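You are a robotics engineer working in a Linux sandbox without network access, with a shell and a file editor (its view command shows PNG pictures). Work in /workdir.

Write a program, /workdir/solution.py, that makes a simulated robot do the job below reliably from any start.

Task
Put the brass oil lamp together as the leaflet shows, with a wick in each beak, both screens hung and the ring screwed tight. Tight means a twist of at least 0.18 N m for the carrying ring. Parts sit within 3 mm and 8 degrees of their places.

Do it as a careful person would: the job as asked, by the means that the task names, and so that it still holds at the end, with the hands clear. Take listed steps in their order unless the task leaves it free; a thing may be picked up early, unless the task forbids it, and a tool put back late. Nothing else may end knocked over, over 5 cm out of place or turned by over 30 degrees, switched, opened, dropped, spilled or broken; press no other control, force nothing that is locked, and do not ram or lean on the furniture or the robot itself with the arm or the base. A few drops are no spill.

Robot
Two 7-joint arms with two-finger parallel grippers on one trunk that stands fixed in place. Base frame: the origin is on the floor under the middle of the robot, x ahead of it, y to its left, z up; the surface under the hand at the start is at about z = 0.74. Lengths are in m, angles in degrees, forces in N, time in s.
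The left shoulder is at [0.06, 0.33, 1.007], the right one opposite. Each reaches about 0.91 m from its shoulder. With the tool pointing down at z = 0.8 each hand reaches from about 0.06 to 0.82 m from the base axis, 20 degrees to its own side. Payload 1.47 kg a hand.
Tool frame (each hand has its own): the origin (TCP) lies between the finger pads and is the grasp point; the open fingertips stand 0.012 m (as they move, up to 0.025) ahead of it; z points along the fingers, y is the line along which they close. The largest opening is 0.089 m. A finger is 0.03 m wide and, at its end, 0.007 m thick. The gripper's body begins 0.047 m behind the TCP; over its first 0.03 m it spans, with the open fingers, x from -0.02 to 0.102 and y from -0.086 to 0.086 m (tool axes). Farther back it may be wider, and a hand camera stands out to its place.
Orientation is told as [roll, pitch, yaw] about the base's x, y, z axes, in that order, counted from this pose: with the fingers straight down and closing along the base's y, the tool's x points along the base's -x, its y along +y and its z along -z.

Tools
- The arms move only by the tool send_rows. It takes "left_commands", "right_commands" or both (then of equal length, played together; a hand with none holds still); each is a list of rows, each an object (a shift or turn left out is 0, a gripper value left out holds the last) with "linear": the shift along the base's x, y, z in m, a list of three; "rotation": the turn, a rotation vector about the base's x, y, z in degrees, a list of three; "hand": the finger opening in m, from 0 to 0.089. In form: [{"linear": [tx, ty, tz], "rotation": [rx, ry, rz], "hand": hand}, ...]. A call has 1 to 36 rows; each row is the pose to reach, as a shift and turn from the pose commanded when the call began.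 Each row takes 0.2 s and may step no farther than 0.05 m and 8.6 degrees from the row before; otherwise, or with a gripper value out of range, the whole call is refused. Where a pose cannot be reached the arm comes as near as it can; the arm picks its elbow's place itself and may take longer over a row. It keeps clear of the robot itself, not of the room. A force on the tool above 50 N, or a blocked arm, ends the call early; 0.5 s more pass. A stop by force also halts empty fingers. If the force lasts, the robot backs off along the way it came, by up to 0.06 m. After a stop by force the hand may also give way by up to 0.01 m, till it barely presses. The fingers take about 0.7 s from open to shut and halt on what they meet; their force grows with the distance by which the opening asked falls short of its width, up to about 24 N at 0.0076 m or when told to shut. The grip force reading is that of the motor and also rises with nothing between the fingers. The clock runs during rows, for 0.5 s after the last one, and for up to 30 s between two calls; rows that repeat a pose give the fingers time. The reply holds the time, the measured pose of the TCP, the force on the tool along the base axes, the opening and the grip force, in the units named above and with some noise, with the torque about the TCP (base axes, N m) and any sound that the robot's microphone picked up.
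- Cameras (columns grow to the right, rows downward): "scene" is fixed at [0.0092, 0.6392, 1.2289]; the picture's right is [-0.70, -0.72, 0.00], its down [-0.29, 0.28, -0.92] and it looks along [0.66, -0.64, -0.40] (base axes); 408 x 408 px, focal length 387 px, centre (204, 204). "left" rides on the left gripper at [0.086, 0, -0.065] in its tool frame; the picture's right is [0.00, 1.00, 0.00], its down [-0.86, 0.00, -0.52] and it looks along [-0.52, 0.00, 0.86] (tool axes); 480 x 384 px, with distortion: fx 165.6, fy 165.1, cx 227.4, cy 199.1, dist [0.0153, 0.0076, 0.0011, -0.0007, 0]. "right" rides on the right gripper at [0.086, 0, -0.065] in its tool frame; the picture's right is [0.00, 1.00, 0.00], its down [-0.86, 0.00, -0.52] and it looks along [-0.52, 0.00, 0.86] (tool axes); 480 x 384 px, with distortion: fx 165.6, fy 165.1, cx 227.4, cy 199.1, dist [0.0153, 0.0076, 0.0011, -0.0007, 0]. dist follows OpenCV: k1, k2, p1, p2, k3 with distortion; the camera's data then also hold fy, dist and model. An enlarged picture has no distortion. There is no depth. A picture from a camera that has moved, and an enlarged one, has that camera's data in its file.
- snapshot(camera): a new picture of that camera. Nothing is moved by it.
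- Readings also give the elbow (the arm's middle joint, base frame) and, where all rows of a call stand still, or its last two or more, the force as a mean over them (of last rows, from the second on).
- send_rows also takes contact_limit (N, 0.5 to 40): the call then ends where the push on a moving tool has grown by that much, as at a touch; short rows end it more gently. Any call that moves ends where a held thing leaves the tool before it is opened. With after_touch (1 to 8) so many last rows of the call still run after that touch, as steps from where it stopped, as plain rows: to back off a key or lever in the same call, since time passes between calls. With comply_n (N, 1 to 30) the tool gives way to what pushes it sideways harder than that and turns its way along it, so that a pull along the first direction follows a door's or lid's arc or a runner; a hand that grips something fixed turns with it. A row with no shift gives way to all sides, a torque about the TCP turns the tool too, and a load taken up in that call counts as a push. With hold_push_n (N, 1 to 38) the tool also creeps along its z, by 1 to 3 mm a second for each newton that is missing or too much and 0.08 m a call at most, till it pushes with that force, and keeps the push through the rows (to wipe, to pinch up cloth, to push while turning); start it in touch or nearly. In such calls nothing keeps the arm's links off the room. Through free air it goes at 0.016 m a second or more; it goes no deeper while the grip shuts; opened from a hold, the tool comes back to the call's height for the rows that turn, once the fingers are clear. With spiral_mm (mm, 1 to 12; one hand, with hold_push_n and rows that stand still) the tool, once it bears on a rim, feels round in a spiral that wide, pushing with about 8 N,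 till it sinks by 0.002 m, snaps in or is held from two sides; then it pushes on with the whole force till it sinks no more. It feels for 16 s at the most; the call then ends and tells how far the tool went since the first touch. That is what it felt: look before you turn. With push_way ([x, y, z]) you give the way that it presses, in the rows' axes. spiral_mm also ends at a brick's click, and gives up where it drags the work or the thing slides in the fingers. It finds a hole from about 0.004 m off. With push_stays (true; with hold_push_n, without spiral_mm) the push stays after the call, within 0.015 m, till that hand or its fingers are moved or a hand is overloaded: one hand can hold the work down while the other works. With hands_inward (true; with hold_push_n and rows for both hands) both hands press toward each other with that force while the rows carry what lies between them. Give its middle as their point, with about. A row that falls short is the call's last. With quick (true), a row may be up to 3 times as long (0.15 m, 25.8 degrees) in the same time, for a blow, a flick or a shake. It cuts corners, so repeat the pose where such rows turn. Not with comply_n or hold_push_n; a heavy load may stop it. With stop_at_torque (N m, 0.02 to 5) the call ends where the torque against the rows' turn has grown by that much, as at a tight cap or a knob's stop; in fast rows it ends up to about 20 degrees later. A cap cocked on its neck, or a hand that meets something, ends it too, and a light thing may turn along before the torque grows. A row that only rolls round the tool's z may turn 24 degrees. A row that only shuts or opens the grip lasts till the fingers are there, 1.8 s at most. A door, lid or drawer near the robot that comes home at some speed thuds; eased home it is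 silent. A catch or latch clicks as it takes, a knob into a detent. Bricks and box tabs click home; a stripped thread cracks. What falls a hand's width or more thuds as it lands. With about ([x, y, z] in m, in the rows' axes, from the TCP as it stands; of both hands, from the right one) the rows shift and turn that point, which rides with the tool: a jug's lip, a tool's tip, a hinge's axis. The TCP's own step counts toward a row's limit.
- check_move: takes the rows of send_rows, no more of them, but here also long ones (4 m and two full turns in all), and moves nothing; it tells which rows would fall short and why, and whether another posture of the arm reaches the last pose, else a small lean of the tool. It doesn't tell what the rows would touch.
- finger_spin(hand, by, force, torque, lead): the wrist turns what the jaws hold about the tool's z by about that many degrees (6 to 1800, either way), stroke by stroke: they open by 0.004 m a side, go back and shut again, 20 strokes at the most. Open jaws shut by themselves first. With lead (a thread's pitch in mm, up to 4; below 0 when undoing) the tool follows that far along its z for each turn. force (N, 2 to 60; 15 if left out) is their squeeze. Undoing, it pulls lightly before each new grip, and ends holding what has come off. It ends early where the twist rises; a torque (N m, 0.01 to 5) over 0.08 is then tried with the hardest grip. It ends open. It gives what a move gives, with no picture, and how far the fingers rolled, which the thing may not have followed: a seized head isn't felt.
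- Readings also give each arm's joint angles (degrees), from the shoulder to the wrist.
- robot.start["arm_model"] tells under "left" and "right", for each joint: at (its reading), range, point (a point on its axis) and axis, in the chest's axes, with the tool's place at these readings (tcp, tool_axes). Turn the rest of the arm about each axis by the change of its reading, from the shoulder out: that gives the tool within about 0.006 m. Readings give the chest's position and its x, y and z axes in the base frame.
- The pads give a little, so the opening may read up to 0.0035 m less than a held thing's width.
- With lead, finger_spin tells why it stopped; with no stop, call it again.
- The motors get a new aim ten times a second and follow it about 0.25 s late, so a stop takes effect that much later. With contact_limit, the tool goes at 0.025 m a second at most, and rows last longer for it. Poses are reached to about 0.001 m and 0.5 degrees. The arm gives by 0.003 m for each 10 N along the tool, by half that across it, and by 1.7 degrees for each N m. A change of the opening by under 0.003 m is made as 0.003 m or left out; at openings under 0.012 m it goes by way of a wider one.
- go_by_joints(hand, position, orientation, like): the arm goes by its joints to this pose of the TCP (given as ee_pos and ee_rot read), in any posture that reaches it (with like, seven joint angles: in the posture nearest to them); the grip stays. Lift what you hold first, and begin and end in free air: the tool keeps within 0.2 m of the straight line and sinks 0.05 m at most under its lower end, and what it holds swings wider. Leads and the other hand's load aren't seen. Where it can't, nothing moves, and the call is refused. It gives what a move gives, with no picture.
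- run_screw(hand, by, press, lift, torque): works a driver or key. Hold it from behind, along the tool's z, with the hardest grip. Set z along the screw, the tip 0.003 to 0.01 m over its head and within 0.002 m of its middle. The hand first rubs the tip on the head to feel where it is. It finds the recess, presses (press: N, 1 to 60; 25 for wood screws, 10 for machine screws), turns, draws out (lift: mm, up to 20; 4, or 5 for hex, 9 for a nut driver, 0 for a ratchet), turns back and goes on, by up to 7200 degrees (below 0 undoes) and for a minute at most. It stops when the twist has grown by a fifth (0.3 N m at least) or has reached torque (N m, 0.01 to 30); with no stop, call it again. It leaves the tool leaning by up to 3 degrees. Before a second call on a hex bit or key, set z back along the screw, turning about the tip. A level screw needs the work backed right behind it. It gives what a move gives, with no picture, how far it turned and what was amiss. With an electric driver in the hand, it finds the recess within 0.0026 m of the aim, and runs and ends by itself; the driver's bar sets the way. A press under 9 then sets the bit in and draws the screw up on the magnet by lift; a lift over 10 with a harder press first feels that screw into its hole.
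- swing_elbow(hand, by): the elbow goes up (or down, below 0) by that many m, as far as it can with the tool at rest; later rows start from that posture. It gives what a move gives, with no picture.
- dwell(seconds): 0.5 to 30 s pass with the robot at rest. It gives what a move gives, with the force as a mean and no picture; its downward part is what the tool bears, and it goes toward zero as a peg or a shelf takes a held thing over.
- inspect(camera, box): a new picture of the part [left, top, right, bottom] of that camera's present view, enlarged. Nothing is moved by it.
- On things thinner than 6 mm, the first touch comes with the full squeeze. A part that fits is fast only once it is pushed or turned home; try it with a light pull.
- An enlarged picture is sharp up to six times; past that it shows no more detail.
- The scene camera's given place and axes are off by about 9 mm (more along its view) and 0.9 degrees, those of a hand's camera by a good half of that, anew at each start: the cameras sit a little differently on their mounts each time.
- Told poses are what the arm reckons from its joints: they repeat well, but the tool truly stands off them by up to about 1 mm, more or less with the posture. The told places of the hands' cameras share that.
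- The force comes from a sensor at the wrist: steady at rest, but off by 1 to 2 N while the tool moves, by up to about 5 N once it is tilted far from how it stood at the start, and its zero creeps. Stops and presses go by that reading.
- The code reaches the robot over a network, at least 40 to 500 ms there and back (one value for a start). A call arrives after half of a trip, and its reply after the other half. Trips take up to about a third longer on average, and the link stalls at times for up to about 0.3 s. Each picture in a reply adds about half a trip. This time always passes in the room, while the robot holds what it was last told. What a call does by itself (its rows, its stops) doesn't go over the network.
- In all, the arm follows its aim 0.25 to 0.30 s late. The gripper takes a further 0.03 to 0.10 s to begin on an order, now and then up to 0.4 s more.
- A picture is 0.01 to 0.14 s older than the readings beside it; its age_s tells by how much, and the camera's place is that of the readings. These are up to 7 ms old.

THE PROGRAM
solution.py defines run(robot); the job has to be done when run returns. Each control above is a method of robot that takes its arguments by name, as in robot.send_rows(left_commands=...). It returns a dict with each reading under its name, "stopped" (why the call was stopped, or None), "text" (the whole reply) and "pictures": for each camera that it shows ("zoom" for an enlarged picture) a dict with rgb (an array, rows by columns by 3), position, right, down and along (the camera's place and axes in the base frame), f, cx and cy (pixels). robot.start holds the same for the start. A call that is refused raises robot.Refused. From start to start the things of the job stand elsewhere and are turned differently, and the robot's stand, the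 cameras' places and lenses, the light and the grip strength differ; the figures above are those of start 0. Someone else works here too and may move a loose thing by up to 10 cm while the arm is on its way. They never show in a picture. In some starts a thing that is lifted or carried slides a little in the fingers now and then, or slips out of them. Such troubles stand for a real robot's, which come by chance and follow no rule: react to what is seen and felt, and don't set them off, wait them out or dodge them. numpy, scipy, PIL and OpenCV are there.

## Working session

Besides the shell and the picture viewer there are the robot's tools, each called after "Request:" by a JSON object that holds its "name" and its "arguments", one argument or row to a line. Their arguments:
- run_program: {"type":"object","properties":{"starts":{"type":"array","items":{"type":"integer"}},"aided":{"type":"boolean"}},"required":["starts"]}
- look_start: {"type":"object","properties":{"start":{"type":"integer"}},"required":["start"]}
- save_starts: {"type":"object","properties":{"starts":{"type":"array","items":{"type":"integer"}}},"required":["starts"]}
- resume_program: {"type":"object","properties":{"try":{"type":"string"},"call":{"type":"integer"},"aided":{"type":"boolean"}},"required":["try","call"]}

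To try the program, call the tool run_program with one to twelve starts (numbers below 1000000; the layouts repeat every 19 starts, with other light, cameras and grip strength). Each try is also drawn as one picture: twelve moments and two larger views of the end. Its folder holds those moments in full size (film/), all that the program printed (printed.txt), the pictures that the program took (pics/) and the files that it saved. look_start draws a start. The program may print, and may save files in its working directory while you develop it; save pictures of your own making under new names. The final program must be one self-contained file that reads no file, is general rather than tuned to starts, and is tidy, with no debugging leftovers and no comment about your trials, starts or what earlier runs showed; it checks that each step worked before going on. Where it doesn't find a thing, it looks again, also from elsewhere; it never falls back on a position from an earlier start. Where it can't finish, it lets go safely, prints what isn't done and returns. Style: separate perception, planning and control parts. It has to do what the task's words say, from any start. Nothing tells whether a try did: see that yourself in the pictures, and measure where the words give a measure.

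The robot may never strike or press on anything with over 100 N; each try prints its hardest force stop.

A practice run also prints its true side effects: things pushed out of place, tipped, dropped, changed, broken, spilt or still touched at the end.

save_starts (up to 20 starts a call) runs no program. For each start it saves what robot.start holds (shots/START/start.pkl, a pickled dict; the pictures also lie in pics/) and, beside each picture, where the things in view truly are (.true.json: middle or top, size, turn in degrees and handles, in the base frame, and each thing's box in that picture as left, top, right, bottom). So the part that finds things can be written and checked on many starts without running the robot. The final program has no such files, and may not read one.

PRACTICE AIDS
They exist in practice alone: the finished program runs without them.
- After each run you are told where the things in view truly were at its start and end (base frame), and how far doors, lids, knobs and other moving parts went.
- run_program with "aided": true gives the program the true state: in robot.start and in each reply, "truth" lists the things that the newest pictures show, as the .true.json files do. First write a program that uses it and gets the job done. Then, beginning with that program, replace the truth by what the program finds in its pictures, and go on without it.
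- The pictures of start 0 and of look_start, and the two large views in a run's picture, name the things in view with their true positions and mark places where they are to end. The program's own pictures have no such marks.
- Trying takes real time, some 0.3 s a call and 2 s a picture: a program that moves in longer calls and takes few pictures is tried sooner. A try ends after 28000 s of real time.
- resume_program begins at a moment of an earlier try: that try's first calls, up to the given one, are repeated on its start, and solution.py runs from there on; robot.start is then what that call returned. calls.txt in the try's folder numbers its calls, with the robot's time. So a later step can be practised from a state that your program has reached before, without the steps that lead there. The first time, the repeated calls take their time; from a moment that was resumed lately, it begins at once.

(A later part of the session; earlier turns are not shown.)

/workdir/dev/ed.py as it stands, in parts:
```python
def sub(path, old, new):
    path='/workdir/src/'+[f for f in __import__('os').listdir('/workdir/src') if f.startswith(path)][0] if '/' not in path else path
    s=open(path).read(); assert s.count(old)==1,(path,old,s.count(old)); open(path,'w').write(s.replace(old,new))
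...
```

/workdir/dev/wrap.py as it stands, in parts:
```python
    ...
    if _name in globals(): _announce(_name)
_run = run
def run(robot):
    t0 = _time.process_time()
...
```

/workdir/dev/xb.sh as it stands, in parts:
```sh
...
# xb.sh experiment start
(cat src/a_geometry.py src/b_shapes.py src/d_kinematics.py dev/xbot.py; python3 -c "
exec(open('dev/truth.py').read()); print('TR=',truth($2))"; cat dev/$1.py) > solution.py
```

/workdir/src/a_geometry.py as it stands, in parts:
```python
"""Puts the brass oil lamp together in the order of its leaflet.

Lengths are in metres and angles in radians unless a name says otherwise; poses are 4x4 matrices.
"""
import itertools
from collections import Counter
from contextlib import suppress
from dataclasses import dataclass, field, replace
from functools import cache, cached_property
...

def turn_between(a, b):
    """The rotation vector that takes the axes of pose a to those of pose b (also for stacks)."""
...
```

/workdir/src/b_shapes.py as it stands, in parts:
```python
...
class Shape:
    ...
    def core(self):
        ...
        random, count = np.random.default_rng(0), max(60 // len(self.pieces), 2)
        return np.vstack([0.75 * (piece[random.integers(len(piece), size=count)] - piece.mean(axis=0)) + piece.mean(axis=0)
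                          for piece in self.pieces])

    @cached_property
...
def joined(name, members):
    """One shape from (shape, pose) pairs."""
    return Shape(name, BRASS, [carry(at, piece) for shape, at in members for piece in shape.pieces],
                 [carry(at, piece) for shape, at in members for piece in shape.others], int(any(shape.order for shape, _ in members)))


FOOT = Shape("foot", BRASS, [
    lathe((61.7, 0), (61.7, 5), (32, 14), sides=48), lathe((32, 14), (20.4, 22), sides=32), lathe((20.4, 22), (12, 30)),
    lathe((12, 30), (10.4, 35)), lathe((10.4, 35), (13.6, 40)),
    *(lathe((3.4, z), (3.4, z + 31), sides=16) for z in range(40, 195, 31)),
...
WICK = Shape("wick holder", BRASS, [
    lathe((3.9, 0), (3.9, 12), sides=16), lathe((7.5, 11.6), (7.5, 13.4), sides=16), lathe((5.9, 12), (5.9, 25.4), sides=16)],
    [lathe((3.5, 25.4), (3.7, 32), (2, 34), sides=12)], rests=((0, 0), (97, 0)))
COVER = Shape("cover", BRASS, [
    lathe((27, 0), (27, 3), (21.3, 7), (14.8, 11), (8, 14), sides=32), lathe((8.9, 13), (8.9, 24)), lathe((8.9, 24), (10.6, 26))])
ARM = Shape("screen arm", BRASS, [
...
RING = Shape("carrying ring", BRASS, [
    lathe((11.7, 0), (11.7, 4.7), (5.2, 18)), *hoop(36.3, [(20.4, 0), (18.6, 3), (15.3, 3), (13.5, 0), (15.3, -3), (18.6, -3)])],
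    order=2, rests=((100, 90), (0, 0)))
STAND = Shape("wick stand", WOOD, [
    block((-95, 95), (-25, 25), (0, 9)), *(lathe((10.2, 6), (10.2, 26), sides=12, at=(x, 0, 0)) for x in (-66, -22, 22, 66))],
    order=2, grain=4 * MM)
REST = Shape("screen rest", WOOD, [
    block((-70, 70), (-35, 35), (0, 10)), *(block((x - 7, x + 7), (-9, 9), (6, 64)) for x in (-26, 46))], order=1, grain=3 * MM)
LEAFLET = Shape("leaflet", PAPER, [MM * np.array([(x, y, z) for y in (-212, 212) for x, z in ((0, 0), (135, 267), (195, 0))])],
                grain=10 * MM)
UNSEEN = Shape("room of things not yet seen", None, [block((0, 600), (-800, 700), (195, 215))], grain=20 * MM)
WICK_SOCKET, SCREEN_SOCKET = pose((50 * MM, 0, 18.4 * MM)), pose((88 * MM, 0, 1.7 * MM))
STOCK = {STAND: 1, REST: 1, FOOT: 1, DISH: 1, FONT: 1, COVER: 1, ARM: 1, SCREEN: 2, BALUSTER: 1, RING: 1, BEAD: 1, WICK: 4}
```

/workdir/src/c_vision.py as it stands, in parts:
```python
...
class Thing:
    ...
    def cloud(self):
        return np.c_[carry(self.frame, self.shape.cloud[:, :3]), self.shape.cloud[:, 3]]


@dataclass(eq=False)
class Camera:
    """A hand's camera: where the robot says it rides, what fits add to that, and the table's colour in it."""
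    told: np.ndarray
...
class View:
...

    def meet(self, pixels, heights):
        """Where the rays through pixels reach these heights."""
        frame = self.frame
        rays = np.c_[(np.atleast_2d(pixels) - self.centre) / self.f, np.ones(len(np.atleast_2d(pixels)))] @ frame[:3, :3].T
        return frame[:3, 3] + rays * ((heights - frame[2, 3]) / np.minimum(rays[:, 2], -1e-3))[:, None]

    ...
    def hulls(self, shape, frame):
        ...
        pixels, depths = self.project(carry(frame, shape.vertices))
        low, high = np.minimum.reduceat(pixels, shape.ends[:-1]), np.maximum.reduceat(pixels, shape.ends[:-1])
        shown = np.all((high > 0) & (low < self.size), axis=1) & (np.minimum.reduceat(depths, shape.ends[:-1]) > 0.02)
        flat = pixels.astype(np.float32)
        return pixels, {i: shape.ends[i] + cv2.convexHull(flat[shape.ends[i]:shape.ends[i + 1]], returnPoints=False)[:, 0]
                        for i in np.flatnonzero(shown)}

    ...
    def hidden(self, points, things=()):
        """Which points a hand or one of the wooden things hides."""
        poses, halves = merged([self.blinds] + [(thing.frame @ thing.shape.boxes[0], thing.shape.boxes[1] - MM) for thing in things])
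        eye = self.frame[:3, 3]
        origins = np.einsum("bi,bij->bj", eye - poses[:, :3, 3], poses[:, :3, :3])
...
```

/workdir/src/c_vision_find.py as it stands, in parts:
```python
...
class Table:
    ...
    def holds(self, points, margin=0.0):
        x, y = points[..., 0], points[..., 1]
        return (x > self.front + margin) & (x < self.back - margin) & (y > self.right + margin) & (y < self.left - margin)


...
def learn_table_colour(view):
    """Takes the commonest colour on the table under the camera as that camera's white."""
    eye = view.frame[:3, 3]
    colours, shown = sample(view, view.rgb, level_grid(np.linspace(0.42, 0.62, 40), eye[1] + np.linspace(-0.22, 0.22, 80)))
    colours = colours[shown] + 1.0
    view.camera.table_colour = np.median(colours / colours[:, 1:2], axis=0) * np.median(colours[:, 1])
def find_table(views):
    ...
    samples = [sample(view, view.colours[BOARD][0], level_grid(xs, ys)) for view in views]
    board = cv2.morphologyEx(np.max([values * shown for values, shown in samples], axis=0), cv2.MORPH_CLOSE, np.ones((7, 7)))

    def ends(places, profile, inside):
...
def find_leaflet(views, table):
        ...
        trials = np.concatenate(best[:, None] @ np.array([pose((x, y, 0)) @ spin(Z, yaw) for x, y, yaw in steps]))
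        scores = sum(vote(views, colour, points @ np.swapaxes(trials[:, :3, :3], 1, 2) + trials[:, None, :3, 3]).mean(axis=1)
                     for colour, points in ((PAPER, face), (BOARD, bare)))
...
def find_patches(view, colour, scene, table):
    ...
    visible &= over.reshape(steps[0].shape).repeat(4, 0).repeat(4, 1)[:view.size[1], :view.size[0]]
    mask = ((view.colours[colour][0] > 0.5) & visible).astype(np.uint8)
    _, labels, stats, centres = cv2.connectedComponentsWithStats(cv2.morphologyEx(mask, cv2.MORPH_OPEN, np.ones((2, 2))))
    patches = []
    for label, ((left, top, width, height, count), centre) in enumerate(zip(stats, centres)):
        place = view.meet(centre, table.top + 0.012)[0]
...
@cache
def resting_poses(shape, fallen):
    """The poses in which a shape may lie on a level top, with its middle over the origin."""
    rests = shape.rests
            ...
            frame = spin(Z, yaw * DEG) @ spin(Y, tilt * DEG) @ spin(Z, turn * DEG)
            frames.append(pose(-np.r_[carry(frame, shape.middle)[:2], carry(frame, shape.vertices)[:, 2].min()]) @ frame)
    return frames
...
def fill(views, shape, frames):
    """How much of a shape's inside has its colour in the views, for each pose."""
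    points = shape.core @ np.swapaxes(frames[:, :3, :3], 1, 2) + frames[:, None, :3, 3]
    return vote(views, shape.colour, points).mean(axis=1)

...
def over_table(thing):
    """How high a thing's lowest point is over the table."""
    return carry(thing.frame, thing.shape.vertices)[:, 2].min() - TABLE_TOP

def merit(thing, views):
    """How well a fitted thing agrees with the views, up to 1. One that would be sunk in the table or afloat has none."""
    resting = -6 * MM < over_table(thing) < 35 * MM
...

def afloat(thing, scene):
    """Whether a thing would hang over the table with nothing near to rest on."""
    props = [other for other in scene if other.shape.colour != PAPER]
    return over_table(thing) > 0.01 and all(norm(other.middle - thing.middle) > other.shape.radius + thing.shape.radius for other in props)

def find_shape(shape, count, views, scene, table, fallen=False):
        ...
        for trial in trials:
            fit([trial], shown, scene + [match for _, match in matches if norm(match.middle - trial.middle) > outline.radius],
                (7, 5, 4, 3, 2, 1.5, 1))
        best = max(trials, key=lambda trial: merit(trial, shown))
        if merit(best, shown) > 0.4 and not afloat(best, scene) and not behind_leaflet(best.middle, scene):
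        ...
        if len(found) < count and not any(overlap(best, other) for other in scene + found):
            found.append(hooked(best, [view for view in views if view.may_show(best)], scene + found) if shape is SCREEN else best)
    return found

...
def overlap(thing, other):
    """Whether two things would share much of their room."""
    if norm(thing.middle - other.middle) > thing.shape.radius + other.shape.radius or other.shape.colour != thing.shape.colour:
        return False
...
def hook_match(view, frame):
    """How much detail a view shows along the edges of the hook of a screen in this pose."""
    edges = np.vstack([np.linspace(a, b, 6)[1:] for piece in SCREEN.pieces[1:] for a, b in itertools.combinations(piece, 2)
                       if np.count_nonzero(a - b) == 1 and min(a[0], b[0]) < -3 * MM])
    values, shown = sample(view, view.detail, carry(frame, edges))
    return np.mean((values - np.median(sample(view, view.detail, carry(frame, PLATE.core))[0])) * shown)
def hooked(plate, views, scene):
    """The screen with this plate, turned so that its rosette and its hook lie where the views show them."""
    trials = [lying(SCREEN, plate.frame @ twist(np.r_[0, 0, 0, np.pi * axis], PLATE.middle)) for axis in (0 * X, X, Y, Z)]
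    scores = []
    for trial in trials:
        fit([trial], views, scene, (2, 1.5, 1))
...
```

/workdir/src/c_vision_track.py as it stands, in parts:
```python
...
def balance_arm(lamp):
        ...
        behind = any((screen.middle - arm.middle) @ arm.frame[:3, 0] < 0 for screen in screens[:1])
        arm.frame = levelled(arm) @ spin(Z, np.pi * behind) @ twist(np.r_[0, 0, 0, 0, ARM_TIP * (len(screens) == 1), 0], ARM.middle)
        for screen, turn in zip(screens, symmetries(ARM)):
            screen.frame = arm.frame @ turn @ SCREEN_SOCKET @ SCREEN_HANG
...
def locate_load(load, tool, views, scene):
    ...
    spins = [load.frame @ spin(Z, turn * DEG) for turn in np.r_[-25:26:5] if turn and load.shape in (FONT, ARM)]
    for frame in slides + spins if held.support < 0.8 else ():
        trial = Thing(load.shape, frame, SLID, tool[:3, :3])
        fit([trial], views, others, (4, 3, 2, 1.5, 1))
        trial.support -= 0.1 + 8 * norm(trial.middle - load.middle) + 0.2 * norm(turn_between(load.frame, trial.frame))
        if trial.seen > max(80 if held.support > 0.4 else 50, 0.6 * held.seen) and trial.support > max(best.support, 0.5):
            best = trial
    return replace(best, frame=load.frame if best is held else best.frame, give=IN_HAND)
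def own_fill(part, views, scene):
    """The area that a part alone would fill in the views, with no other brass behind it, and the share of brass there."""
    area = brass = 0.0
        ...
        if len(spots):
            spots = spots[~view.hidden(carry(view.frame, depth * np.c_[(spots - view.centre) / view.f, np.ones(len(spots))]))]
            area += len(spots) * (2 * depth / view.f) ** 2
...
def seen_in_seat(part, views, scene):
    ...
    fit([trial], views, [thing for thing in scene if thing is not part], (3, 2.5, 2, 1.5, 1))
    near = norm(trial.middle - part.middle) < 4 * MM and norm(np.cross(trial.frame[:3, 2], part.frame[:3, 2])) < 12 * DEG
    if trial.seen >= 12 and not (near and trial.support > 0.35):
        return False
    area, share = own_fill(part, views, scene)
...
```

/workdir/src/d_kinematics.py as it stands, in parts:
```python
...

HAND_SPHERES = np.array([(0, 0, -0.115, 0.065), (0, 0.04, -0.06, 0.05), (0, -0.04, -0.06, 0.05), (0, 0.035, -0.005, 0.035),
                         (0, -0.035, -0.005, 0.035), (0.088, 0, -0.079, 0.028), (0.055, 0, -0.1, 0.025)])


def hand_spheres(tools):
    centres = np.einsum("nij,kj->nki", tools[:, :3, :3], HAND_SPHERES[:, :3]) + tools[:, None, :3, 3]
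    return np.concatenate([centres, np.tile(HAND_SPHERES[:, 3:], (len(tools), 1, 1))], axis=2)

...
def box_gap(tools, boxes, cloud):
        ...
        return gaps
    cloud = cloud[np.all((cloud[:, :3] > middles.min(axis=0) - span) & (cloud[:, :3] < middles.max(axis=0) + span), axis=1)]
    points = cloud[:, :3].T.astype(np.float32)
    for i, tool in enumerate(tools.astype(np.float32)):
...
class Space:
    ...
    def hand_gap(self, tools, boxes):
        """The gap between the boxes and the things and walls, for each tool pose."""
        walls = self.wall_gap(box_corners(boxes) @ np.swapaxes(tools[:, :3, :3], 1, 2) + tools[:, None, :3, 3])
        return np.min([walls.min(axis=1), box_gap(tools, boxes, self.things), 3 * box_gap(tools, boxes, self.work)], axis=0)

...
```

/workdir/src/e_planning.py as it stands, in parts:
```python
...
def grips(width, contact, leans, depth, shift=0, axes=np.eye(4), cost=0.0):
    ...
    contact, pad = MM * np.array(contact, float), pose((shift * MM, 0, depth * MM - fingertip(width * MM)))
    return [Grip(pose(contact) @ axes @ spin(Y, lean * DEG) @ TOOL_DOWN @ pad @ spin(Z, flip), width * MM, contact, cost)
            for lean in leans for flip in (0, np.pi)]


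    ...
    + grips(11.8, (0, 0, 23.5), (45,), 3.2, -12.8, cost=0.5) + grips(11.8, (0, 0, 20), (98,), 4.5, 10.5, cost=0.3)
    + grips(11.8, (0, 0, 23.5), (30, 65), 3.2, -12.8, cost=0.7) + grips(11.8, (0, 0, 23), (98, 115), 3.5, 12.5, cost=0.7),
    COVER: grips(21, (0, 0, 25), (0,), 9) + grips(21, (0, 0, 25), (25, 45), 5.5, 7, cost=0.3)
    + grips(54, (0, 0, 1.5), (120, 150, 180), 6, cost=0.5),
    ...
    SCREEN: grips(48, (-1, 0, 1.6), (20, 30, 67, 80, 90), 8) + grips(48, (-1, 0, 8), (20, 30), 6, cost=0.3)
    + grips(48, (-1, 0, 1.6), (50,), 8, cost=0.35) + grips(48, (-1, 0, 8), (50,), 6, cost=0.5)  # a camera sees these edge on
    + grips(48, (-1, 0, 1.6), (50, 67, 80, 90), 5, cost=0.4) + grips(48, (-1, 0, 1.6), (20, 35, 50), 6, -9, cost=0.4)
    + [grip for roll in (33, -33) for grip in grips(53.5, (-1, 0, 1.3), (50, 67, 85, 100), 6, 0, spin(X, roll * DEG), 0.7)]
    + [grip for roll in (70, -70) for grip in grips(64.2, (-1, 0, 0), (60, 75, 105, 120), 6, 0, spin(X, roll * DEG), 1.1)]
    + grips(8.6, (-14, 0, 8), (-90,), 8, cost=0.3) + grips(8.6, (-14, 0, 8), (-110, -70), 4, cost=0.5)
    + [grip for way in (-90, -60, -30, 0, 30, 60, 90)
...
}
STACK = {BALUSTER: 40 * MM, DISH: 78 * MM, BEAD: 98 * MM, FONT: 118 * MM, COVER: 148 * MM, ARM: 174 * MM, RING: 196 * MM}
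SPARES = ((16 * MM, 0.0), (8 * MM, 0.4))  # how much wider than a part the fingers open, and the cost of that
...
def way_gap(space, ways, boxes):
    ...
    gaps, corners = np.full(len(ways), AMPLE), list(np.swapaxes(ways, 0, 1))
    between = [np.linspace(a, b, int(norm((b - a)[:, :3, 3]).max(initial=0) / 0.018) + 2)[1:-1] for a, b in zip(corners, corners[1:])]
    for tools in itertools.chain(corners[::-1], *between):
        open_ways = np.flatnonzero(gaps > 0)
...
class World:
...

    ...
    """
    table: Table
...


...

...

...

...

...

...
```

```bash
cd /workdir; export OMP_NUM_THREADS=1 OPENBLAS_NUM_THREADS=1; rm -rf /tmp/src_043; cp -r src /tmp/src_043
cat > /tmp/e2.py <<'E'
exec(open('/workdir/dev/ed.py').read())
def S(f,a,b): sub('/workdir/src/'+f+'.py',a,b)
# ---- geometry
S('a_geometry','''"""Puts the brass oil lamp together in the order of its leaflet.

''','''"""Puts the brass oil lamp together in the order of its leaflet.

Perception fits the outlines of the parts' shapes to enlarged pictures from the hands' cameras.
Planning picks grips, handovers and free ways from a model of the arms and of all that has been seen.
Control moves the hands and feels for contact. The job strings these together, checks every step,
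and after a mishap looks the table over again and goes on from what it finds.

''')
S('a_geometry','''def turn_between(a, b):''','''def carry_all(frames, points):
    """The same points in each of a stack of frames, expressed in the frames' parent."""
    return points @ np.swapaxes(frames[:, :3, :3], 1, 2) + frames[:, None, :3, 3]


def turn_between(a, b):''')
# ---- shapes
S('b_shapes','''        return np.vstack([0.75 * (piece[random.integers(len(piece), size=count)] - piece.mean(axis=0)) + piece.mean(axis=0)
                          for piece in self.pieces])
''','''        return np.vstack([0.75 * piece[random.integers(len(piece), size=count)] + 0.25 * piece.mean(axis=0)
                          for piece in self.pieces])
''')
S('b_shapes','''    return Shape(name, BRASS, [carry(at, piece) for shape, at in members for piece in shape.pieces],
                 [carry(at, piece) for shape, at in members for piece in shape.others], int(any(shape.order for shape, _ in members)))
''','''    pieces = [carry(at, piece) for shape, at in members for piece in shape.pieces]
    others = [carry(at, piece) for shape, at in members for piece in shape.others]
    return Shape(name, BRASS, pieces, others, order=int(any(shape.order for shape, _ in members)))
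''')
S('b_shapes','''    lathe((3.9, 0), (3.9, 12), sides=16), lathe((7.5, 11.6), (7.5, 13.4), sides=16), lathe((5.9, 12), (5.9, 25.4), sides=16)],
''','''    lathe((3.9, 0), (3.9, 12), sides=16), lathe((7.5, 11.6), (7.5, 13.4), sides=16),
    lathe((5.9, 12), (5.9, 25.4), sides=16)],
''')
S('b_shapes','''sides=32), lathe((8.9, 13), (8.9, 24)), lathe''','''sides=32),
    lathe((8.9, 13), (8.9, 24)), lathe''')
S('b_shapes','''(5.2, 18)), *hoop(''','''(5.2, 18)),
    *hoop(''')
S('b_shapes','''(0, 9)), *(lathe((10.2, 6)''','''(0, 9)),
    *(lathe((10.2, 6)''')
S('b_shapes','''for x in (-26, 46))], order=1''','''for x in (-26, 46))],
    order=1''')
S('b_shapes','''LEAFLET = Shape("leaflet", PAPER, [MM * np.array([(x, y, z) for y in (-212, 212) for x, z in ((0, 0), (135, 267), (195, 0))])],
                grain=10 * MM)''','''LEAFLET = Shape("leaflet", PAPER, [
    MM * np.array([(x, y, z) for y in (-212, 212) for x, z in ((0, 0), (135, 267), (195, 0))])], grain=10 * MM)''')
S('b_shapes','''ARM: 1, SCREEN: 2, BALUSTER''','''ARM: 1,
         SCREEN: 2, BALUSTER''')
# ---- vision
S('c_vision','''        frame = self.frame
        rays = np.c_[(np.atleast_2d(pixels) - self.centre) / self.f, np.ones(len(np.atleast_2d(pixels)))] @ frame[:3, :3].T
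''','''        frame = self.frame
        rays = self.rays(np.atleast_2d(pixels)) @ frame[:3, :3].T
''')
S('c_vision','''    def meet(self, pixels, heights):''','''    def rays(self, pixels):
        """The points at unit depth that show at these pixels, in the camera's frame."""
        return np.c_[(pixels - self.centre) / self.f, np.ones(len(pixels))]

    def meet(self, pixels, heights):''')
S('c_vision','''        low, high = np.minimum.reduceat(pixels, shape.ends[:-1]), np.maximum.reduceat(pixels, shape.ends[:-1])
        shown = np.all((high > 0) & (low < self.size), axis=1) & (np.minimum.reduceat(depths, shape.ends[:-1]) > 0.02)
        flat = pixels.astype(np.float32)
        return pixels, {i: shape.ends[i] + cv2.convexHull(flat[shape.ends[i]:shape.ends[i + 1]], returnPoints=False)[:, 0]
''','''        starts, ends, flat = shape.ends[:-1], shape.ends[1:], pixels.astype(np.float32)
        low, high = np.minimum.reduceat(pixels, starts), np.maximum.reduceat(pixels, starts)
        shown = np.all((high > 0) & (low < self.size), axis=1) & (np.minimum.reduceat(depths, starts) > 0.02)
        return pixels, {i: starts[i] + cv2.convexHull(flat[starts[i]:ends[i]], returnPoints=False)[:, 0]
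''')
S('c_vision','''        poses, halves = merged([self.blinds] + [(thing.frame @ thing.shape.boxes[0], thing.shape.boxes[1] - MM) for thing in things])
''','''        poses, halves = merged([self.blinds] + [thing.boxes(-MM) for thing in things])
''')
S('c_vision','''        return np.c_[carry(self.frame, self.shape.cloud[:, :3]), self.shape.cloud[:, 3]]
''','''        return np.c_[carry(self.frame, self.shape.cloud[:, :3]), self.shape.cloud[:, 3]]

    def boxes(self, margin):
        """The poses and half sizes of its pieces' bounding boxes, grown by a margin."""
        return self.frame @ self.shape.boxes[0], self.shape.boxes[1] + margin
''')
S('g_job','''    corners = [carry(thing.frame, box_corners((thing.shape.boxes[0], thing.shape.boxes[1] + margin))) for thing in things]
''','''    corners = [box_corners(thing.boxes(margin)) for thing in things]
''')
F='c_vision_find'
S(F,'''        return (x > self.front + margin) & (x < self.back - margin) & (y > self.right + margin) & (y < self.left - margin)
''','''        return np.min([x - self.front, self.back - x, y - self.right, self.left - y], axis=0) > margin
''')
S(F,'''    eye = view.frame[:3, 3]
    colours, shown = sample(view, view.rgb, level_grid(np.linspace(0.42, 0.62, 40), eye[1] + np.linspace(-0.22, 0.22, 80)))
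''','''    spots = level_grid(np.linspace(0.42, 0.62, 40), view.frame[1, 3] + np.linspace(-0.22, 0.22, 80))
    colours, shown = sample(view, view.rgb, spots)
''')
S(F,'''    board = cv2.morphologyEx(np.max([values * shown for values, shown in samples], axis=0), cv2.MORPH_CLOSE, np.ones((7, 7)))
''','''    board = np.max([values * shown for values, shown in samples], axis=0)
    board = cv2.morphologyEx(board, cv2.MORPH_CLOSE, np.ones((7, 7)))
''')
S(F,'''vote(views, colour, points @ np.swapaxes(trials[:, :3, :3], 1, 2) + trials[:, None, :3, 3]).mean''','''vote(views, colour, carry_all(trials, points)).mean''')
S(F,'''    points = shape.core @ np.swapaxes(frames[:, :3, :3], 1, 2) + frames[:, None, :3, 3]
    return vote(views, shape.colour, points).mean(axis=1)''','''    return vote(views, shape.colour, carry_all(frames, shape.core)).mean(axis=1)''')
S(F,'''    mask = ((view.colours[colour][0] > 0.5) & visible).astype(np.uint8)
    _, labels, stats, centres = cv2.connectedComponentsWithStats(cv2.morphologyEx(mask, cv2.MORPH_OPEN, np.ones((2, 2))))
''','''    mask = ((view.colours[colour][0] > 0.5) & visible).astype(np.uint8)
    mask = cv2.morphologyEx(mask, cv2.MORPH_OPEN, np.ones((2, 2)))
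    _, labels, stats, centres = cv2.connectedComponentsWithStats(mask)
''')
S(F,'''@cache
def resting_poses(''','''def underside(shape, frame):
    """The point under the middle of a shape in this pose, at the height of its lowest point."""
    return np.r_[carry(frame, shape.middle)[:2], carry(frame, shape.vertices)[:, 2].min()]


@cache
def resting_poses(''')
S(F,'''pose(-np.r_[carry(frame, shape.middle)[:2], carry(frame, shape.vertices)[:, 2].min()]) @ frame)''','''pose(-underside(shape, frame)) @ frame)''')
S(F,'''    return carry(thing.frame, thing.shape.vertices)[:, 2].min() - TABLE_TOP''','''    return underside(thing.shape, thing.frame)[2] - TABLE_TOP''')
S('e_planning','''        for frame in frames:
            low = np.r_[carry(frame, shape.middle)[:2], carry(frame, shape.vertices)[:, 2].min()]
            seats.append(Seat(None, pose(spot - low) @ frame, 0.05))
''','''        seats += [Seat(None, pose(spot - underside(shape, frame)) @ frame, 0.05) for frame in frames]
''')
S(F,'''"""How well a fitted thing agrees with the views, up to 1. One that would be sunk in the table or afloat has none."""''','''"""How well a fitted thing agrees with the views, up to 1; none if it would be sunk in the table or afloat."""''')
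S(F,'''def afloat(thing, scene):''','''def may_touch(thing, other):
    return norm(thing.middle - other.middle) <= thing.shape.radius + other.shape.radius


def afloat(thing, scene):''')
S(F,'''all(norm(other.middle - thing.middle) > other.shape.radius + thing.shape.radius for other in props)''','''not any(may_touch(thing, other) for other in props)''')
S(F,'''    if norm(thing.middle - other.middle) > thing.shape.radius + other.shape.radius or other.shape.colour != thing.shape.colour:''','''    if not may_touch(thing, other) or other.shape.colour != thing.shape.colour:''')
S(F,'''            fit([trial], shown, scene + [match for _, match in matches if norm(match.middle - trial.middle) > outline.radius],
                (7, 5, 4, 3, 2, 1.5, 1))
''','''            beside = [match for _, match in matches if norm(match.middle - trial.middle) > outline.radius]
            fit([trial], shown, scene + beside, (7, 5, 4, 3, 2, 1.5, 1))
''')
S(F,'''            found.append(hooked(best, [view for view in views if view.may_show(best)], scene + found) if shape is SCREEN else best)
''','''            shown = [view for view in views if view.may_show(best)]
            found.append(hooked(best, shown, scene + found) if shape is SCREEN else best)
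''')
S(F,'''    edges = np.vstack([np.linspace(a, b, 6)[1:] for piece in SCREEN.pieces[1:] for a, b in itertools.combinations(piece, 2)
''','''    edges = np.vstack([np.linspace(a, b, 6)[1:] for piece in SCREEN.pieces[1:]
                       for a, b in itertools.combinations(piece, 2)
''')
S(F,'''    trials = [lying(SCREEN, plate.frame @ twist(np.r_[0, 0, 0, np.pi * axis], PLATE.middle)) for axis in (0 * X, X, Y, Z)]
    scores = []
''','''    flips = [twist(np.r_[0, 0, 0, np.pi * axis], PLATE.middle) for axis in (0 * X, X, Y, Z)]
    trials, scores = [lying(SCREEN, plate.frame @ flip) for flip in flips], []
''')
F='c_vision_track'
S(F,'''        arm.frame = levelled(arm) @ spin(Z, np.pi * behind) @ twist(np.r_[0, 0, 0, 0, ARM_TIP * (len(screens) == 1), 0], ARM.middle)
''','''        tip = twist(np.r_[0, 0, 0, 0, ARM_TIP * (len(screens) == 1), 0], ARM.middle)
        arm.frame = levelled(arm) @ spin(Z, np.pi * behind) @ tip
''')
S(F,'''        if trial.seen > max(80 if held.support > 0.4 else 50, 0.6 * held.seen) and trial.support > max(best.support, 0.5):
''','''        if trial.seen > enough and trial.support > max(best.support, 0.5):
''')
S(F,'''    for frame in slides + spins if held.support < 0.8 else ():
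''','''    enough = max(80 if held.support > 0.4 else 50, 0.6 * held.seen)
    for frame in slides + spins if held.support < 0.8 else ():
''')
S(F,'''"""The area that a part alone would fill in the views, with no other brass behind it, and the share of brass there."""''','''"""The area that a part would fill in the views with no other brass behind it, and the share of brass there."""''')
S(F,'''depth * np.c_[(spots - view.centre) / view.f, np.ones(len(spots))]))]''','''depth * view.rays(spots)))]''')
S(F,'''    near = norm(trial.middle - part.middle) < 4 * MM and norm(np.cross(trial.frame[:3, 2], part.frame[:3, 2])) < 12 * DEG
    if trial.seen >= 12 and not (near and trial.support > 0.35):
''','''    shift, tilt = norm(trial.middle - part.middle), norm(np.cross(trial.frame[:3, 2], part.frame[:3, 2]))
    if trial.seen >= 12 and not (shift < 4 * MM and tilt < 12 * DEG and trial.support > 0.35):
''')
F='d_kinematics'
S(F,'''HAND_SPHERES = np.array([(0, 0, -0.115, 0.065), (0, 0.04, -0.06, 0.05), (0, -0.04, -0.06, 0.05), (0, 0.035, -0.005, 0.035),
                         (0, -0.035, -0.005, 0.035), (0.088, 0, -0.079, 0.028), (0.055, 0, -0.1, 0.025)])''',
'''HAND_SPHERES = np.array([(0, 0, -0.115, 0.065), (0, 0.04, -0.06, 0.05), (0, -0.04, -0.06, 0.05),
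                         (0, 0.035, -0.005, 0.035), (0, -0.035, -0.005, 0.035),
                         (0.088, 0, -0.079, 0.028), (0.055, 0, -0.1, 0.025)])''')
S(F,'''    centres = np.einsum("nij,kj->nki", tools[:, :3, :3], HAND_SPHERES[:, :3]) + tools[:, None, :3, 3]
''','''    centres = carry_all(tools, HAND_SPHERES[:, :3])
''')
S(F,'''    cloud = cloud[np.all((cloud[:, :3] > middles.min(axis=0) - span) & (cloud[:, :3] < middles.max(axis=0) + span), axis=1)]
''','''    near = (cloud[:, :3] > middles.min(axis=0) - span) & (cloud[:, :3] < middles.max(axis=0) + span)
    cloud = cloud[near.all(axis=1)]
''')
S(F,'''        walls = self.wall_gap(box_corners(boxes) @ np.swapaxes(tools[:, :3, :3], 1, 2) + tools[:, None, :3, 3])
        return np.min([walls.min(axis=1), box_gap(''','''        walls = self.wall_gap(carry_all(tools, box_corners(boxes))).min(axis=1)
        return np.min([walls, box_gap(''')
F='e_planning'
S(F,'''    return [Grip(pose(contact) @ axes @ spin(Y, lean * DEG) @ TOOL_DOWN @ pad @ spin(Z, flip), width * MM, contact, cost)
            for lean in leans for flip in (0, np.pi)]
''','''    tools = [pose(contact) @ axes @ spin(Y, lean * DEG) @ TOOL_DOWN @ pad for lean in leans]
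    return [Grip(tool @ spin(Z, flip), width * MM, contact, cost) for tool in tools for flip in (0, np.pi)]
''')
S(F,'''-12.8, cost=0.7) + grips(11.8, (0, 0, 23), (98, 115)''','''-12.8, cost=0.7)
    + grips(11.8, (0, 0, 23), (98, 115)''')
S(F,'''(50,), 6, cost=0.5)  # a camera sees these edge on''','''(50,), 6, cost=0.5)''')
S(F,'''for roll in (33, -33) for grip in''','''for roll in (33, -33)
       for grip in''')
S(F,'''for roll in (70, -70) for grip in''','''for roll in (70, -70)
       for grip in''')
S(F,'''STACK = {BALUSTER: 40 * MM, DISH: 78 * MM, BEAD: 98 * MM, FONT: 118 * MM, COVER: 148 * MM, ARM: 174 * MM, RING: 196 * MM}''',
'''STACK = {BALUSTER: 40 * MM, DISH: 78 * MM, BEAD: 98 * MM, FONT: 118 * MM,  # where on the rod the parts begin
         COVER: 148 * MM, ARM: 174 * MM, RING: 196 * MM}''')
S(F,'''    between = [np.linspace(a, b, int(norm((b - a)[:, :3, 3]).max(initial=0) / 0.018) + 2)[1:-1] for a, b''','''    between = [np.linspace(a, b, int(norm((b - a)[:, :3, 3]).max(initial=0) / 0.018) + 2)[1:-1]
               for a, b''')
S(F,'''hand_boxes(grip.width + spare))) + cost for spare, cost in SPARES])''','''hand_boxes(grip.width + spare))) + cost
                        for spare, cost in SPARES])''')
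S(F,'''    `lamp` lists the foot and what is on it; `site` is where it is to be built;
    `attempts` counts what has been tried since a part was last put anywhere: picks by hand and grip, pushes by their way.
    `daring` is how much closer than usual a hand may pass other things.
''','''    `lamp` lists the foot and what is on it, and `site` is where it is to be built. `attempts` counts what
    has been tried since a part was last put anywhere: picks by hand and grip, pushes by their way.
    `daring` is how much closer than usual a hand may pass other things.
''')
S(F,'''        sunk, depth = inverse(arm.frame) @ raised(levelled(arm), -sag), 13.3 * MM + sag * (1 + len(world.mounted(SCREEN)))
''','''        sunk = inverse(arm.frame) @ raised(levelled(arm), -sag)
        depth = 13.3 * MM + sag * (1 + len(world.mounted(SCREEN)))
''')
S(F,'''    return [seat for seat in seats if all(norm(seat.frame[:3, 3] - part.frame[:3, 3]) > 0.02 for part in world.mounted(shape))]
''','''    taken = [part.frame[:3, 3] for part in world.mounted(shape)]
    return [seat for seat in seats if all(norm(seat.frame[:3, 3] - place) > 0.02 for place in taken)]
''')
S(F,'''"""How the other hand can take a held part, clear of the hand that holds it: (cost, place, way in the part's frame)."""''','''"""How the other hand can take a held part, clear of the first one: (cost, place, way in the part's frame)."""''')
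S(F,'''        frames[:, :3, 3] = random.uniform((table.front + 0.06, -0.25, table.top + 0.1), (0.62, 0.25, table.top + 0.32), (len(frames), 3))
''','''        frames[:, :3, 3] = random.uniform(*region, (len(frames), 3))
''')
S(F,'''    giving = backed(held.tool[None]''','''    region = (table.front + 0.06, -0.25, table.top + 0.1), (0.62, 0.25, table.top + 0.32)
    giving = backed(held.tool[None]''')
S(F,'''            ways, boxes = frames[:, None] @ way, hand_boxes(grip.width + spare)
            gaps = np.minimum(way_gap(spaces[hand], ways[:, [0, -1]], boxes), spaces[hand].floor_gap(ways[:, -1], boxes))
            entries, strains = best_postures(spaces[hand], ways)
''','''            space, ways, boxes = spaces[hand], frames[:, None] @ way, hand_boxes(grip.width + spare)
            gaps = np.minimum(way_gap(space, ways[:, [0, -1]], boxes), space.floor_gap(ways[:, -1], boxes))
            entries, strains = best_postures(space, ways)
''')
S(F,'''    spots = level_grid(np.arange(max(table.front + 0.08, 0.36), 0.64, 0.01), np.arange(-0.16, 0.17, 0.01)).reshape(-1, 3)
    spots = np.vstack([foot.frame[:3, 3], spots])
''','''    spots = level_grid(np.arange(max(table.front + 0.08, 0.36), 0.64, 0.01), np.arange(-0.16, 0.17, 0.01))
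    spots = np.vstack([foot.frame[:3, 3], spots.reshape(-1, 3)])
''')
S(F,'''    spots = level_grid(np.arange(table.front, table.back, 0.03), np.arange(table.right, table.left, 0.03)).reshape(-1, 3)
''','''    xs, ys = np.arange(table.front, table.back, 0.03), np.arange(table.right, table.left, 0.03)
    spots = level_grid(xs, ys).reshape(-1, 3)
''')
S(F,'''    points = cloud_of(parts)
    gaps = {thing: distances_to([thing], points).min() for thing in world.loose() if thing.shape in GRIPS and thing not in parts}
''','''    points, others = cloud_of(parts), [thing for thing in world.loose() if thing.shape in GRIPS and thing not in parts]
    gaps = {thing: distances_to([thing], points).min() for thing in others}
''')
S(F,'''        return plan_fetch(replace(world, things=[thing for thing in world.things if thing not in gone]), candidates, seats)
''','''        left = [thing for thing in world.things if thing not in gone]
        return plan_fetch(replace(world, things=left), candidates, seats)
''')
S(F,'''"""The ways in which a part can slide this far along the table, among them those along its nearest neighbour, and their costs."""''','''"""The ways in which a part can slide this far along the table, also along its neighbour, and their costs."""''')
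S(F,'''            crowding += sum(PASSING / 2 for edge in (0.01, 0.025, 0.04) if not world.table.holds(end, part.shape.radius + edge))
''','''            crowding += PASSING / 2 * np.sum(~world.table.holds(end, part.shape.radius + np.array([0.01, 0.025, 0.04])))
''')
S(F,'''"""Poses of shut fingers that push along x with their lowest band, from the origin, and half the width of that band."""''','''"""Poses of shut fingers that push along x from the origin with their lowest band, and half that band's width."""''')
S(F,'''        start = pose((part.middle + way * (np.min((points - part.middle) @ way) - 0.006)) * (1, 1, 0)) @ spin(Z, heading(way))
''','''        behind = part.middle + way * (np.min((points - part.middle) @ way) - 0.006)
        start = pose((*behind[:2], table.top)) @ spin(Z, heading(way))
''')
S(F,'''            ways.append(np.stack([start @ pose((along, 0, table.top + height + up)) @ tools for along, up in steps], axis=1))
            costs.append(cost + 40 * height + 0.5 * side ** 2 + 2 * (1 + tools[:, 2, 2]) + 70 * np.maximum(0.016 - halves, 0))
''','''            ways.append(np.stack([start @ pose((along, 0, height + up)) @ tools for along, up in steps], axis=1))
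            lean, narrowness = 1 + tools[:, 2, 2], np.maximum(0.016 - halves, 0)
            costs.append(cost + 40 * height + 0.5 * side ** 2 + 2 * lean + 70 * narrowness)
''')
S(F,'''            totals = costs[batch] + tightness(np.minimum(way_gap(space, paths, boxes), 3 * box_gap(paths[:, 2], boxes, part.cloud)))
''','''            gaps = np.minimum(way_gap(space, paths, boxes), 3 * box_gap(paths[:, 2], boxes, part.cloud))
            totals = costs[batch] + tightness(gaps)
''')
S(F,'''zip(usable, *best_postures(space, paths[usable])) if np.isfinite(strain)))''','''zip(usable, *best_postures(space, paths[usable]))
                                    if np.isfinite(strain)))''')
S(F,'''    return [(middle + (x + shift[0], hand.side * (y + shift[1]), 0), yaw, dip)
            for x, y, yaw, dip in ((0.02, 0, 0, 58), (0.14, -0.07, 10, 50), (0.47, -0.03, 170, 66), (0.30, 0.03, 180, 59))]
''','''    lookouts = ((0.02, 0, 0, 58), (0.14, -0.07, 10, 50), (0.47, -0.03, 170, 66), (0.30, 0.03, 180, 59))
    return [(middle + (x + shift[0], hand.side * (y + shift[1]), 0), yaw, dip) for x, y, yaw, dip in lookouts]
''')
F='f_control'
S(F,'''.tolist(), "rotation": np.degrees(turn_between(start, frame)).tolist()}
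                    for frame in way[first:first + MOST_ROWS]]''','''.tolist(),
                     "rotation": np.degrees(turn_between(start, frame)).tolist()}
                    for frame in way[first:first + MOST_ROWS]]''')
S(F,'''        way = [frame for start, (goal, stride) in zip(starts, legs) for frame in''','''        way = [frame for start, (goal, stride) in zip(starts, legs)
               for frame in''')
F='g_job'
S(F,'''    except Mishap as mishap:
        print(f"Giving up: {mishap}.")
    for hand in hands:
        try:
            if hand.load:
                unload(world, hand)
            park(world, hand)
        except Mishap as mishap:
            print(f"The {hand.name} hand could not be cleared: {mishap}.")
    undone = [f"{shape.name} not mounted" for shape in missing(world.lamp) if shape in ORDER] + ["ring not tight"] * (not world.tight)
    print("Not done: " + ", ".join(undone) + "." if undone else "The lamp is put together.")
''','''    except Exception as trouble:  # whatever it is, the hands still have to let go and draw back
        print(f"Giving up: {trouble}.")
    clear_hands(world)
    report(world)
''')
S(F,'''def run(robot):
''','''def clear_hands(world):
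    for hand in world.hands:
        try:
            if hand.load:
                unload(world, hand)
            park(world, hand)
        except Mishap as mishap:
            print(f"The {hand.name} hand could not be cleared: {mishap}.")


def report(world):
    seated = [part for part in world.lamp if part.certain]
    undone = [f"{shape.name} not mounted" for shape in missing(seated) if shape in ORDER]
    if not world.tight:
        undone.append("ring not tight")
    print(f"Not done: {', '.join(undone)}." if undone else "The lamp is put together.")


def run(robot):
''')
E
python3 /tmp/e2.py; ./build.sh; awk 'length>120 {print FILENAME":"FNR": "$0}' src/*.py; cat dev/lib.py | head -40; ls dev
```

```text
2689 solution.py
import pickle,re,time,sys,glob,os
os.chdir('/workdir')
for f in sorted(glob.glob('src/*.py')): exec(compile(open(f).read(),f,'exec'))
np.set_printoptions(precision=2,suppress=True,linewidth=200)
exec(open('dev/truth.py').read())
def survey(s):
    L=pickle.load(open(f'runs/01{3+(s>9)}_start{s}/log.pkl','rb')); cams={e['hand']:Camera.of(e['pic'],e['tool']) for e in L[:2]}
    B=hand_boxes(.089); bl=lambda e:(e['tool']@B[0][:-2],B[1][:-2]+MM)
    W=[View([e['pic']],cams[e['hand']],bl(e)) for e in L[:2]]
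    for v in W: learn_table_colour(v)
    return W,[View([a['pic'],b['pic']],cams[a['hand']],bl(a)) for a,b in zip(L[2::2],L[3::2])],cams
def overlay(v,things,scene=None,reach=3,flip=True,scale=1):
    im=cv2.resize(v.rgb,None,fx=scale,fy=scale,interpolation=cv2.INTER_CUBIC)
    for t in things:
        e=trace(t,v,*surroundings(t,v,scene or things),spacing=3)
        if e is None: continue
        seek(e,v,t.shape.colour,reach)
        for p,o,w in zip(e.pixels,e.offsets,e.weights):
            q=np.round((p+.5)*scale-.5).astype(int); im[q[1]:q[1]+scale,q[0]:q[0]+scale]=(0,255,0) if w>.5 and abs(o)<1.5 else (255,0,255)
    return im[::-1,::-1] if flip else im
def wire(v,th,K=1,im=None):
    im=cv2.resize(v.rgb,None,fx=K,fy=K,interpolation=cv2.INTER_CUBIC) if im is None else im
    for t in th:
        if not v.may_show(t): continue
        px,hs=v.hulls(t.shape,t.frame); px=(px+.5)*K-.5
        for h in hs.values(): cv2.polylines(im,[np.round(np.clip(px[h],-1e4,1e4)*8).astype(np.int32)],True,(0,255,255),1,cv2.LINE_AA,3)
    return im
def sheet(ims,cols,out='v/a.png'):
    ims=list(ims); h=max(i.shape[0] for i in ims); w=max(i.shape[1] for i in ims)
    ims=[np.pad(i,((0,h-i.shape[0]),(0,w-i.shape[1]),(0,0))) for i in ims]; ims+=[ims[0]*0]*(-len(ims)%cols)
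    cv2.imwrite(out,np.vstack([np.hstack(ims[i:i+cols]) for i in range(0,len(ims),cols)])[...,::-1])
def crop(v,P,half,size=240,th=()):
    px,d=v.project(np.array(P)); r=half*v.f/d; k=size/2/r
    import copy; u=copy.copy(v); u.f=v.f*k; u.centre=(v.centre-px)*k+size/2; u.size=np.array([size,size])
    u.rgb=cv2.warpAffine(v.rgb,np.array([[k,0,size/2-k*px[0]],[0,k,size/2-k*px[1]]]),(size,size),flags=cv2.INTER_CUBIC)
    return wire(u,th)[::-1,::-1]
KIND={'lamp foot':FOOT,'lamp baluster':BALUSTER,'drip dish':DISH,'brass bead':BEAD,'oil font':FONT,'wick holder':WICK,'domed cover':COVER,'screen arm':ARM,'wick stand':STAND,'screen rest':REST,'carrying ring':RING,'lamp screen':SCREEN}
def tilt_of(t): return np.degrees(np.arccos(np.clip(t.frame[2,2],-1,1)))
NAMED={s.name:s for s in (*STOCK,LEAFLET)}
def saved(s):
base.py
drops.py
e1.py
e2.py
ed.py
exp_fall.py
exp_fall2.py
exp_self.py
final.py
held.py
kin0.py
lg.sh
lib.py
mfit.py
mkexp.sh
models.txt
ov.py
ring.py
scene0.pkl
scene1.pkl
scene10.pkl
scene11.pkl
scene12.pkl
scene13.pkl
scene14.pkl
scene15.pkl
scene16.pkl
scene17.pkl
scene18.pkl
scene2.pkl
scene3.pkl
scene4.pkl
scene5.pkl
scene6.pkl
scene7.pkl
scene8.pkl
scene9.pkl
slid.py
slips.py
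slips.sh
t1.py
t2.py
t3.py
t4.py
t5.py
tfall.py
tfind.py
tfirst.py
tleaf.py
tloose.py
tplan.py
tr.py
trest.py
truth.py
tseat.py
tslide.py
tturn.py
wlog.py
wrap.py
xb.sh
xbot.py
```

```bash
cd /workdir; export OMP_NUM_THREADS=1 OPENBLAS_NUM_THREADS=1
sed -i "s#sorted(glob.glob('src/\*.py'))#sorted(glob.glob(os.environ.get('SRC','src')+'/*.py'))#" dev/lib.py
python3 - <<'E'
exec(open('/workdir/dev/ed.py').read())
sub('/workdir/dev/wrap.py','_run = run\n','''_assemble = assemble
def assemble(world):
    try:
        return _assemble(world)
    except Exception:
        _say("TRACE", _traceback.format_exc()); raise
_run = run
''')
E
cat dev/tfirst.py; sed -n 40,70p dev/lib.py; (SRC=/tmp/src_042 python3 dev/tplan.py 0 1 2 3 4 5 6 7 8 9 10 11 12 13 14 15 16 17 18 > /tmp/p_old.txt 2>&1 &) ; timeout 560 python3 dev/tplan.py 0 1 2 3 4 5 6 7 8 9 10 11 12 13 14 15 16 17 18 > /tmp/p_new.txt 2>&1; wc -l /tmp/p_*.txt
```

```text
# tfirst.py RUNS : replays first_look on logged views and lists what is off against the truth
exec(open('/workdir/dev/lib.py').read())
for run in sys.argv[1:]:
    d,view,cams=load_run(run); ns=sorted(d['views']); t0=time.time()
    first=[n for n in ns if len(d['views'][n]['things'])<=2]
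    A=[view(n,True) for n in first]; wide,views=A[:2],A[2:]
    for c in cams.values(): c.correction=np.eye(4)
    table=find_table(wide); calibrate(views,[find_leaflet(wide+views,table)],table); scene=[find_leaflet(wide+views,table)]
    th=find_things(missing([]),views,scene,table); fit(th,views,th+scene,(2,1.5,1,1),list(cams.values())); th=[settle(t) for t in th]
    truth={}
    for v in views:
        for t in v.truth or []:
            if t['name'] in KIND and 'centre' in t: truth[t['name'],tuple(np.round(t['centre'],2))]=t
    out=[]
    for t in th:
        c=[x for x in truth.values() if KIND[x['name']] is t.shape]
        if not c: continue
        x=min(c,key=lambda x:norm(t.middle-x['centre'])); e=norm(t.middle-x['centre'])*1000; m=merit(Thing(PLATE if t.shape is SCREEN else t.shape,t.frame,support=t.support,seen=t.seen),views)
        if e>3.5 or abs(tilt_of(t)-x.get('tilt',0))>8 or m<.7: out.append(f"{t.shape.name} e{e:.1f} t{tilt_of(t):.0f}/{x.get('tilt')} m{m:.2f}")
    print(run,len(views),'missing',[s.name for s in missing(th)],out,f'{time.time()-t0:.0f}s',flush=True)
def saved(s):
    W,V,cams=survey(s); d=pickle.load(open(f'dev/scene{s}.pkl','rb'))
    for h,c in cams.items(): c.correction=d['corr'][h]
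    return V,[Thing(NAMED[n],f) for n,f in d['things']],Table(**d['table'])
NAMED[UNSEEN.name]=UNSEEN
def load_run(name):
    import copy
    d=pickle.load(open(f'runs/{name}/log.pkl','rb')); cams={}
    def view(n,shared=False):
        e=d['views'][n]; v=View.__new__(View); v.rgb=cv2.imdecode(e['rgb'],1); v.told,v.f,v.centre,v.size,v.blinds=(e[k] for k in('told','f','centre','size','blinds'))
        c=Camera(**copy.deepcopy(e['camera'])); last=[x for x in d['views'].values() if x['hand']==e['hand']][-1]['camera']
        if c.table_colour is None: c.table_colour=last['table_colour']
        v.camera=cams.setdefault(e['hand'],Camera(**copy.deepcopy(last))) if shared else c; v.hand=e['hand']; v.truth=e['truth']; v.n=n; v.tool=e['tool']; return v
    return d,view,cams
def as_things(l): return [Thing(NAMED[n],f.copy()) for n,f in l]
  15 /tmp/p_new.txt
  15 /tmp/p_old.txt
  30 total
```

```bash
cd /workdir; export OMP_NUM_THREADS=1 OPENBLAS_NUM_THREADS=1; python3 dev/tplan.py 15 16 17 18 >> /tmp/p_new.txt 2>&1; sleep 5; wc -l /tmp/p_*.txt; diff <(sed 's/ t=.*//' /tmp/p_old.txt) <(sed 's/ t=.*//' /tmp/p_new.txt); grep -o "t=.*" /tmp/p_old.txt | tr '\n' ' '; echo;  grep -o "t=.*" /tmp/p_new.txt | tr '\n' ' '; grep -c "NONE\|NOPLACE" /tmp/p_new.txt; (SRC=/tmp/src_042 python3 dev/tfirst.py 042_start224 042_start229 > /tmp/f_old.txt 2>&1 &); python3 dev/tfirst.py 042_start224 042_start229; sleep 3; cat /tmp/f_old.txt
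```

```text
   19 /tmp/p_new.txt
   19 /tmp/p_old.txt
   38 total
t=18 t=28 t=28 t=31 t=41 t=37 t=34 t=26 t=19 t=37 t=53 t=46 t=46 t=46 t=50 t=45 t=42 t=38 t=32 
t=20 t=31 t=26 t=31 t=40 t=36 t=35 t=26 t=21 t=37 t=53 t=45 t=46 t=44 t=53 t=46 t=46 t=38 t=32 1
042_start224 8 missing [] [] 22s
042_start229 8 missing [] [] 30s
042_start224 8 missing [] [] 22s
042_start229 8 missing [] [] 30s
```

```bash
cd /workdir; ./build.sh; python3 - <<'E'
import ast,collections,builtins,symtable
src=open('solution.py').read(); t=ast.parse(src)
uses=collections.Counter(n.id for n in ast.walk(t) if isinstance(n,ast.Name) and isinstance(n.ctx,ast.Load))
attrs=collections.Counter(n.attr for n in ast.walk(t) if isinstance(n,ast.Attribute) and isinstance(n.ctx,ast.Load))
defs=[]
for n in t.body:
    if isinstance(n,(ast.FunctionDef,ast.ClassDef)): defs.append(n.name)
    elif isinstance(n,ast.Assign): defs+=[x.id for tg in n.targets for x in ast.walk(tg) if isinstance(x,ast.Name)]
    elif isinstance(n,(ast.Import,ast.ImportFrom)): defs+=[(a.asname or a.name) for a in n.names]
print('unused',[d for d in defs if not uses[d]]); print('dups',[d for d,c in collections.Counter(defs).items() if c>1])
for c in t.body:
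    if isinstance(c,ast.ClassDef):
        for m in c.body:
            nm=m.name if isinstance(m,ast.FunctionDef) else m.target.id if isinstance(m,ast.AnnAssign) else None
            if nm and not attrs[nm] and not nm.startswith('__'): print('unused member',c.name,nm)
for f in ast.walk(t):
    if isinstance(f,ast.FunctionDef):
        loads={n.id for n in ast.walk(f) if isinstance(n,ast.Name) and isinstance(n.ctx,ast.Load)}
        st={n.id for n in ast.walk(f) if isinstance(n,ast.Name) and isinstance(n.ctx,ast.Store)}|{a.arg for a in f.args.args}
        if st-loads-{'_','self'}: print(f.name,'unused locals',st-loads-{'_','self'})
def walk(tb):
    for s in tb.get_symbols():
        if s.is_global() and s.is_referenced() and s.get_name() not in defs and not hasattr(builtins,s.get_name()): print('undefined',tb.get_name(),s.get_name())
    for c in tb.get_children(): walk(c)
walk(symtable.symtable(src,'s','exec'))
E
grep -n "#" solution.py | grep -v "# ====="; grep -n "open(\|print(" solution.py | grep -v "\.open(\|def open"; ./build.sh dev
```

```text
2689 solution.py
unused []
dups []
unused member Edges between
unused member Patch place
plan_stop unused locals {'hand'}
undefined top z
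undefined top y
undefined top x
undefined top tilt
undefined top turn
undefined top side
undefined top grip
undefined top roll
undefined top width
undefined top way
25:# Geometry
121:# The things on the table, as unions of convex pieces (sizes in mm)
254:# Perception: pictures, outlines and pose fitting
561:# Perception: finding the table and the things on it
888:# Perception: keeping track of known things
1059:# Planning: the arms' kinematics and the robot's shape
1062:AMPLE = 0.03  # gaps are counted up to this width
1247:                sphere_gap(links, self.other_arm[:3]) - 0.07,  # the robot keeps wide of the other shoulder
1334:# Planning: grips, seats and the ways to them
1393:STACK = {BALUSTER: 40 * MM, DISH: 78 * MM, BEAD: 98 * MM, FONT: 118 * MM,  # where on the rod the parts begin
1395:SPARES = ((16 * MM, 0.0), (8 * MM, 0.4))  # how much wider than a part the fingers open, and the cost of that
1396:GOOD_ENOUGH, PASSING, NO_WAY = 1.2, 4.0, 100.0  # costs: of a plan that needs no rival, of a handover, of no plan
1594:        # The arm tips on the rod: a socket sinks under a screen, and it stands high while the other one is loaded.
1601:        # The screen arm is to lie square to the right hand's reach, so that this hand gets at both its ends.
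1937:# Control: the hands
2082:# The job: moving about and looking
2275:# The job: handling parts
2278:RING_CLEARANCE, RING_PLAY = 0.058, 0.0105  # openings at which the fingers pass round the ring, and lead it loosely
2279:TIGHT, AIMED_TORQUE = 0.18, 0.27  # N m; under a much harder twist the whole lamp would turn
2446:    beneath = abs(hand.tool[2, 1]) > 0.15  # a finger that lies under the part has to come out before it goes up
2528:# The job: its steps
2686:    except Exception as trouble:  # whatever it is, the hands still have to let go and draw back
2656:            print(f"Trying again: {mishap}.")
2669:            print(f"The {hand.name} hand could not be cleared: {mishap}.")
2677:    print(f"Not done: {', '.join(undone)}." if undone else "The lamp is put together.")
2687:        print(f"Giving up: {trouble}.")
2793 solution.py
```

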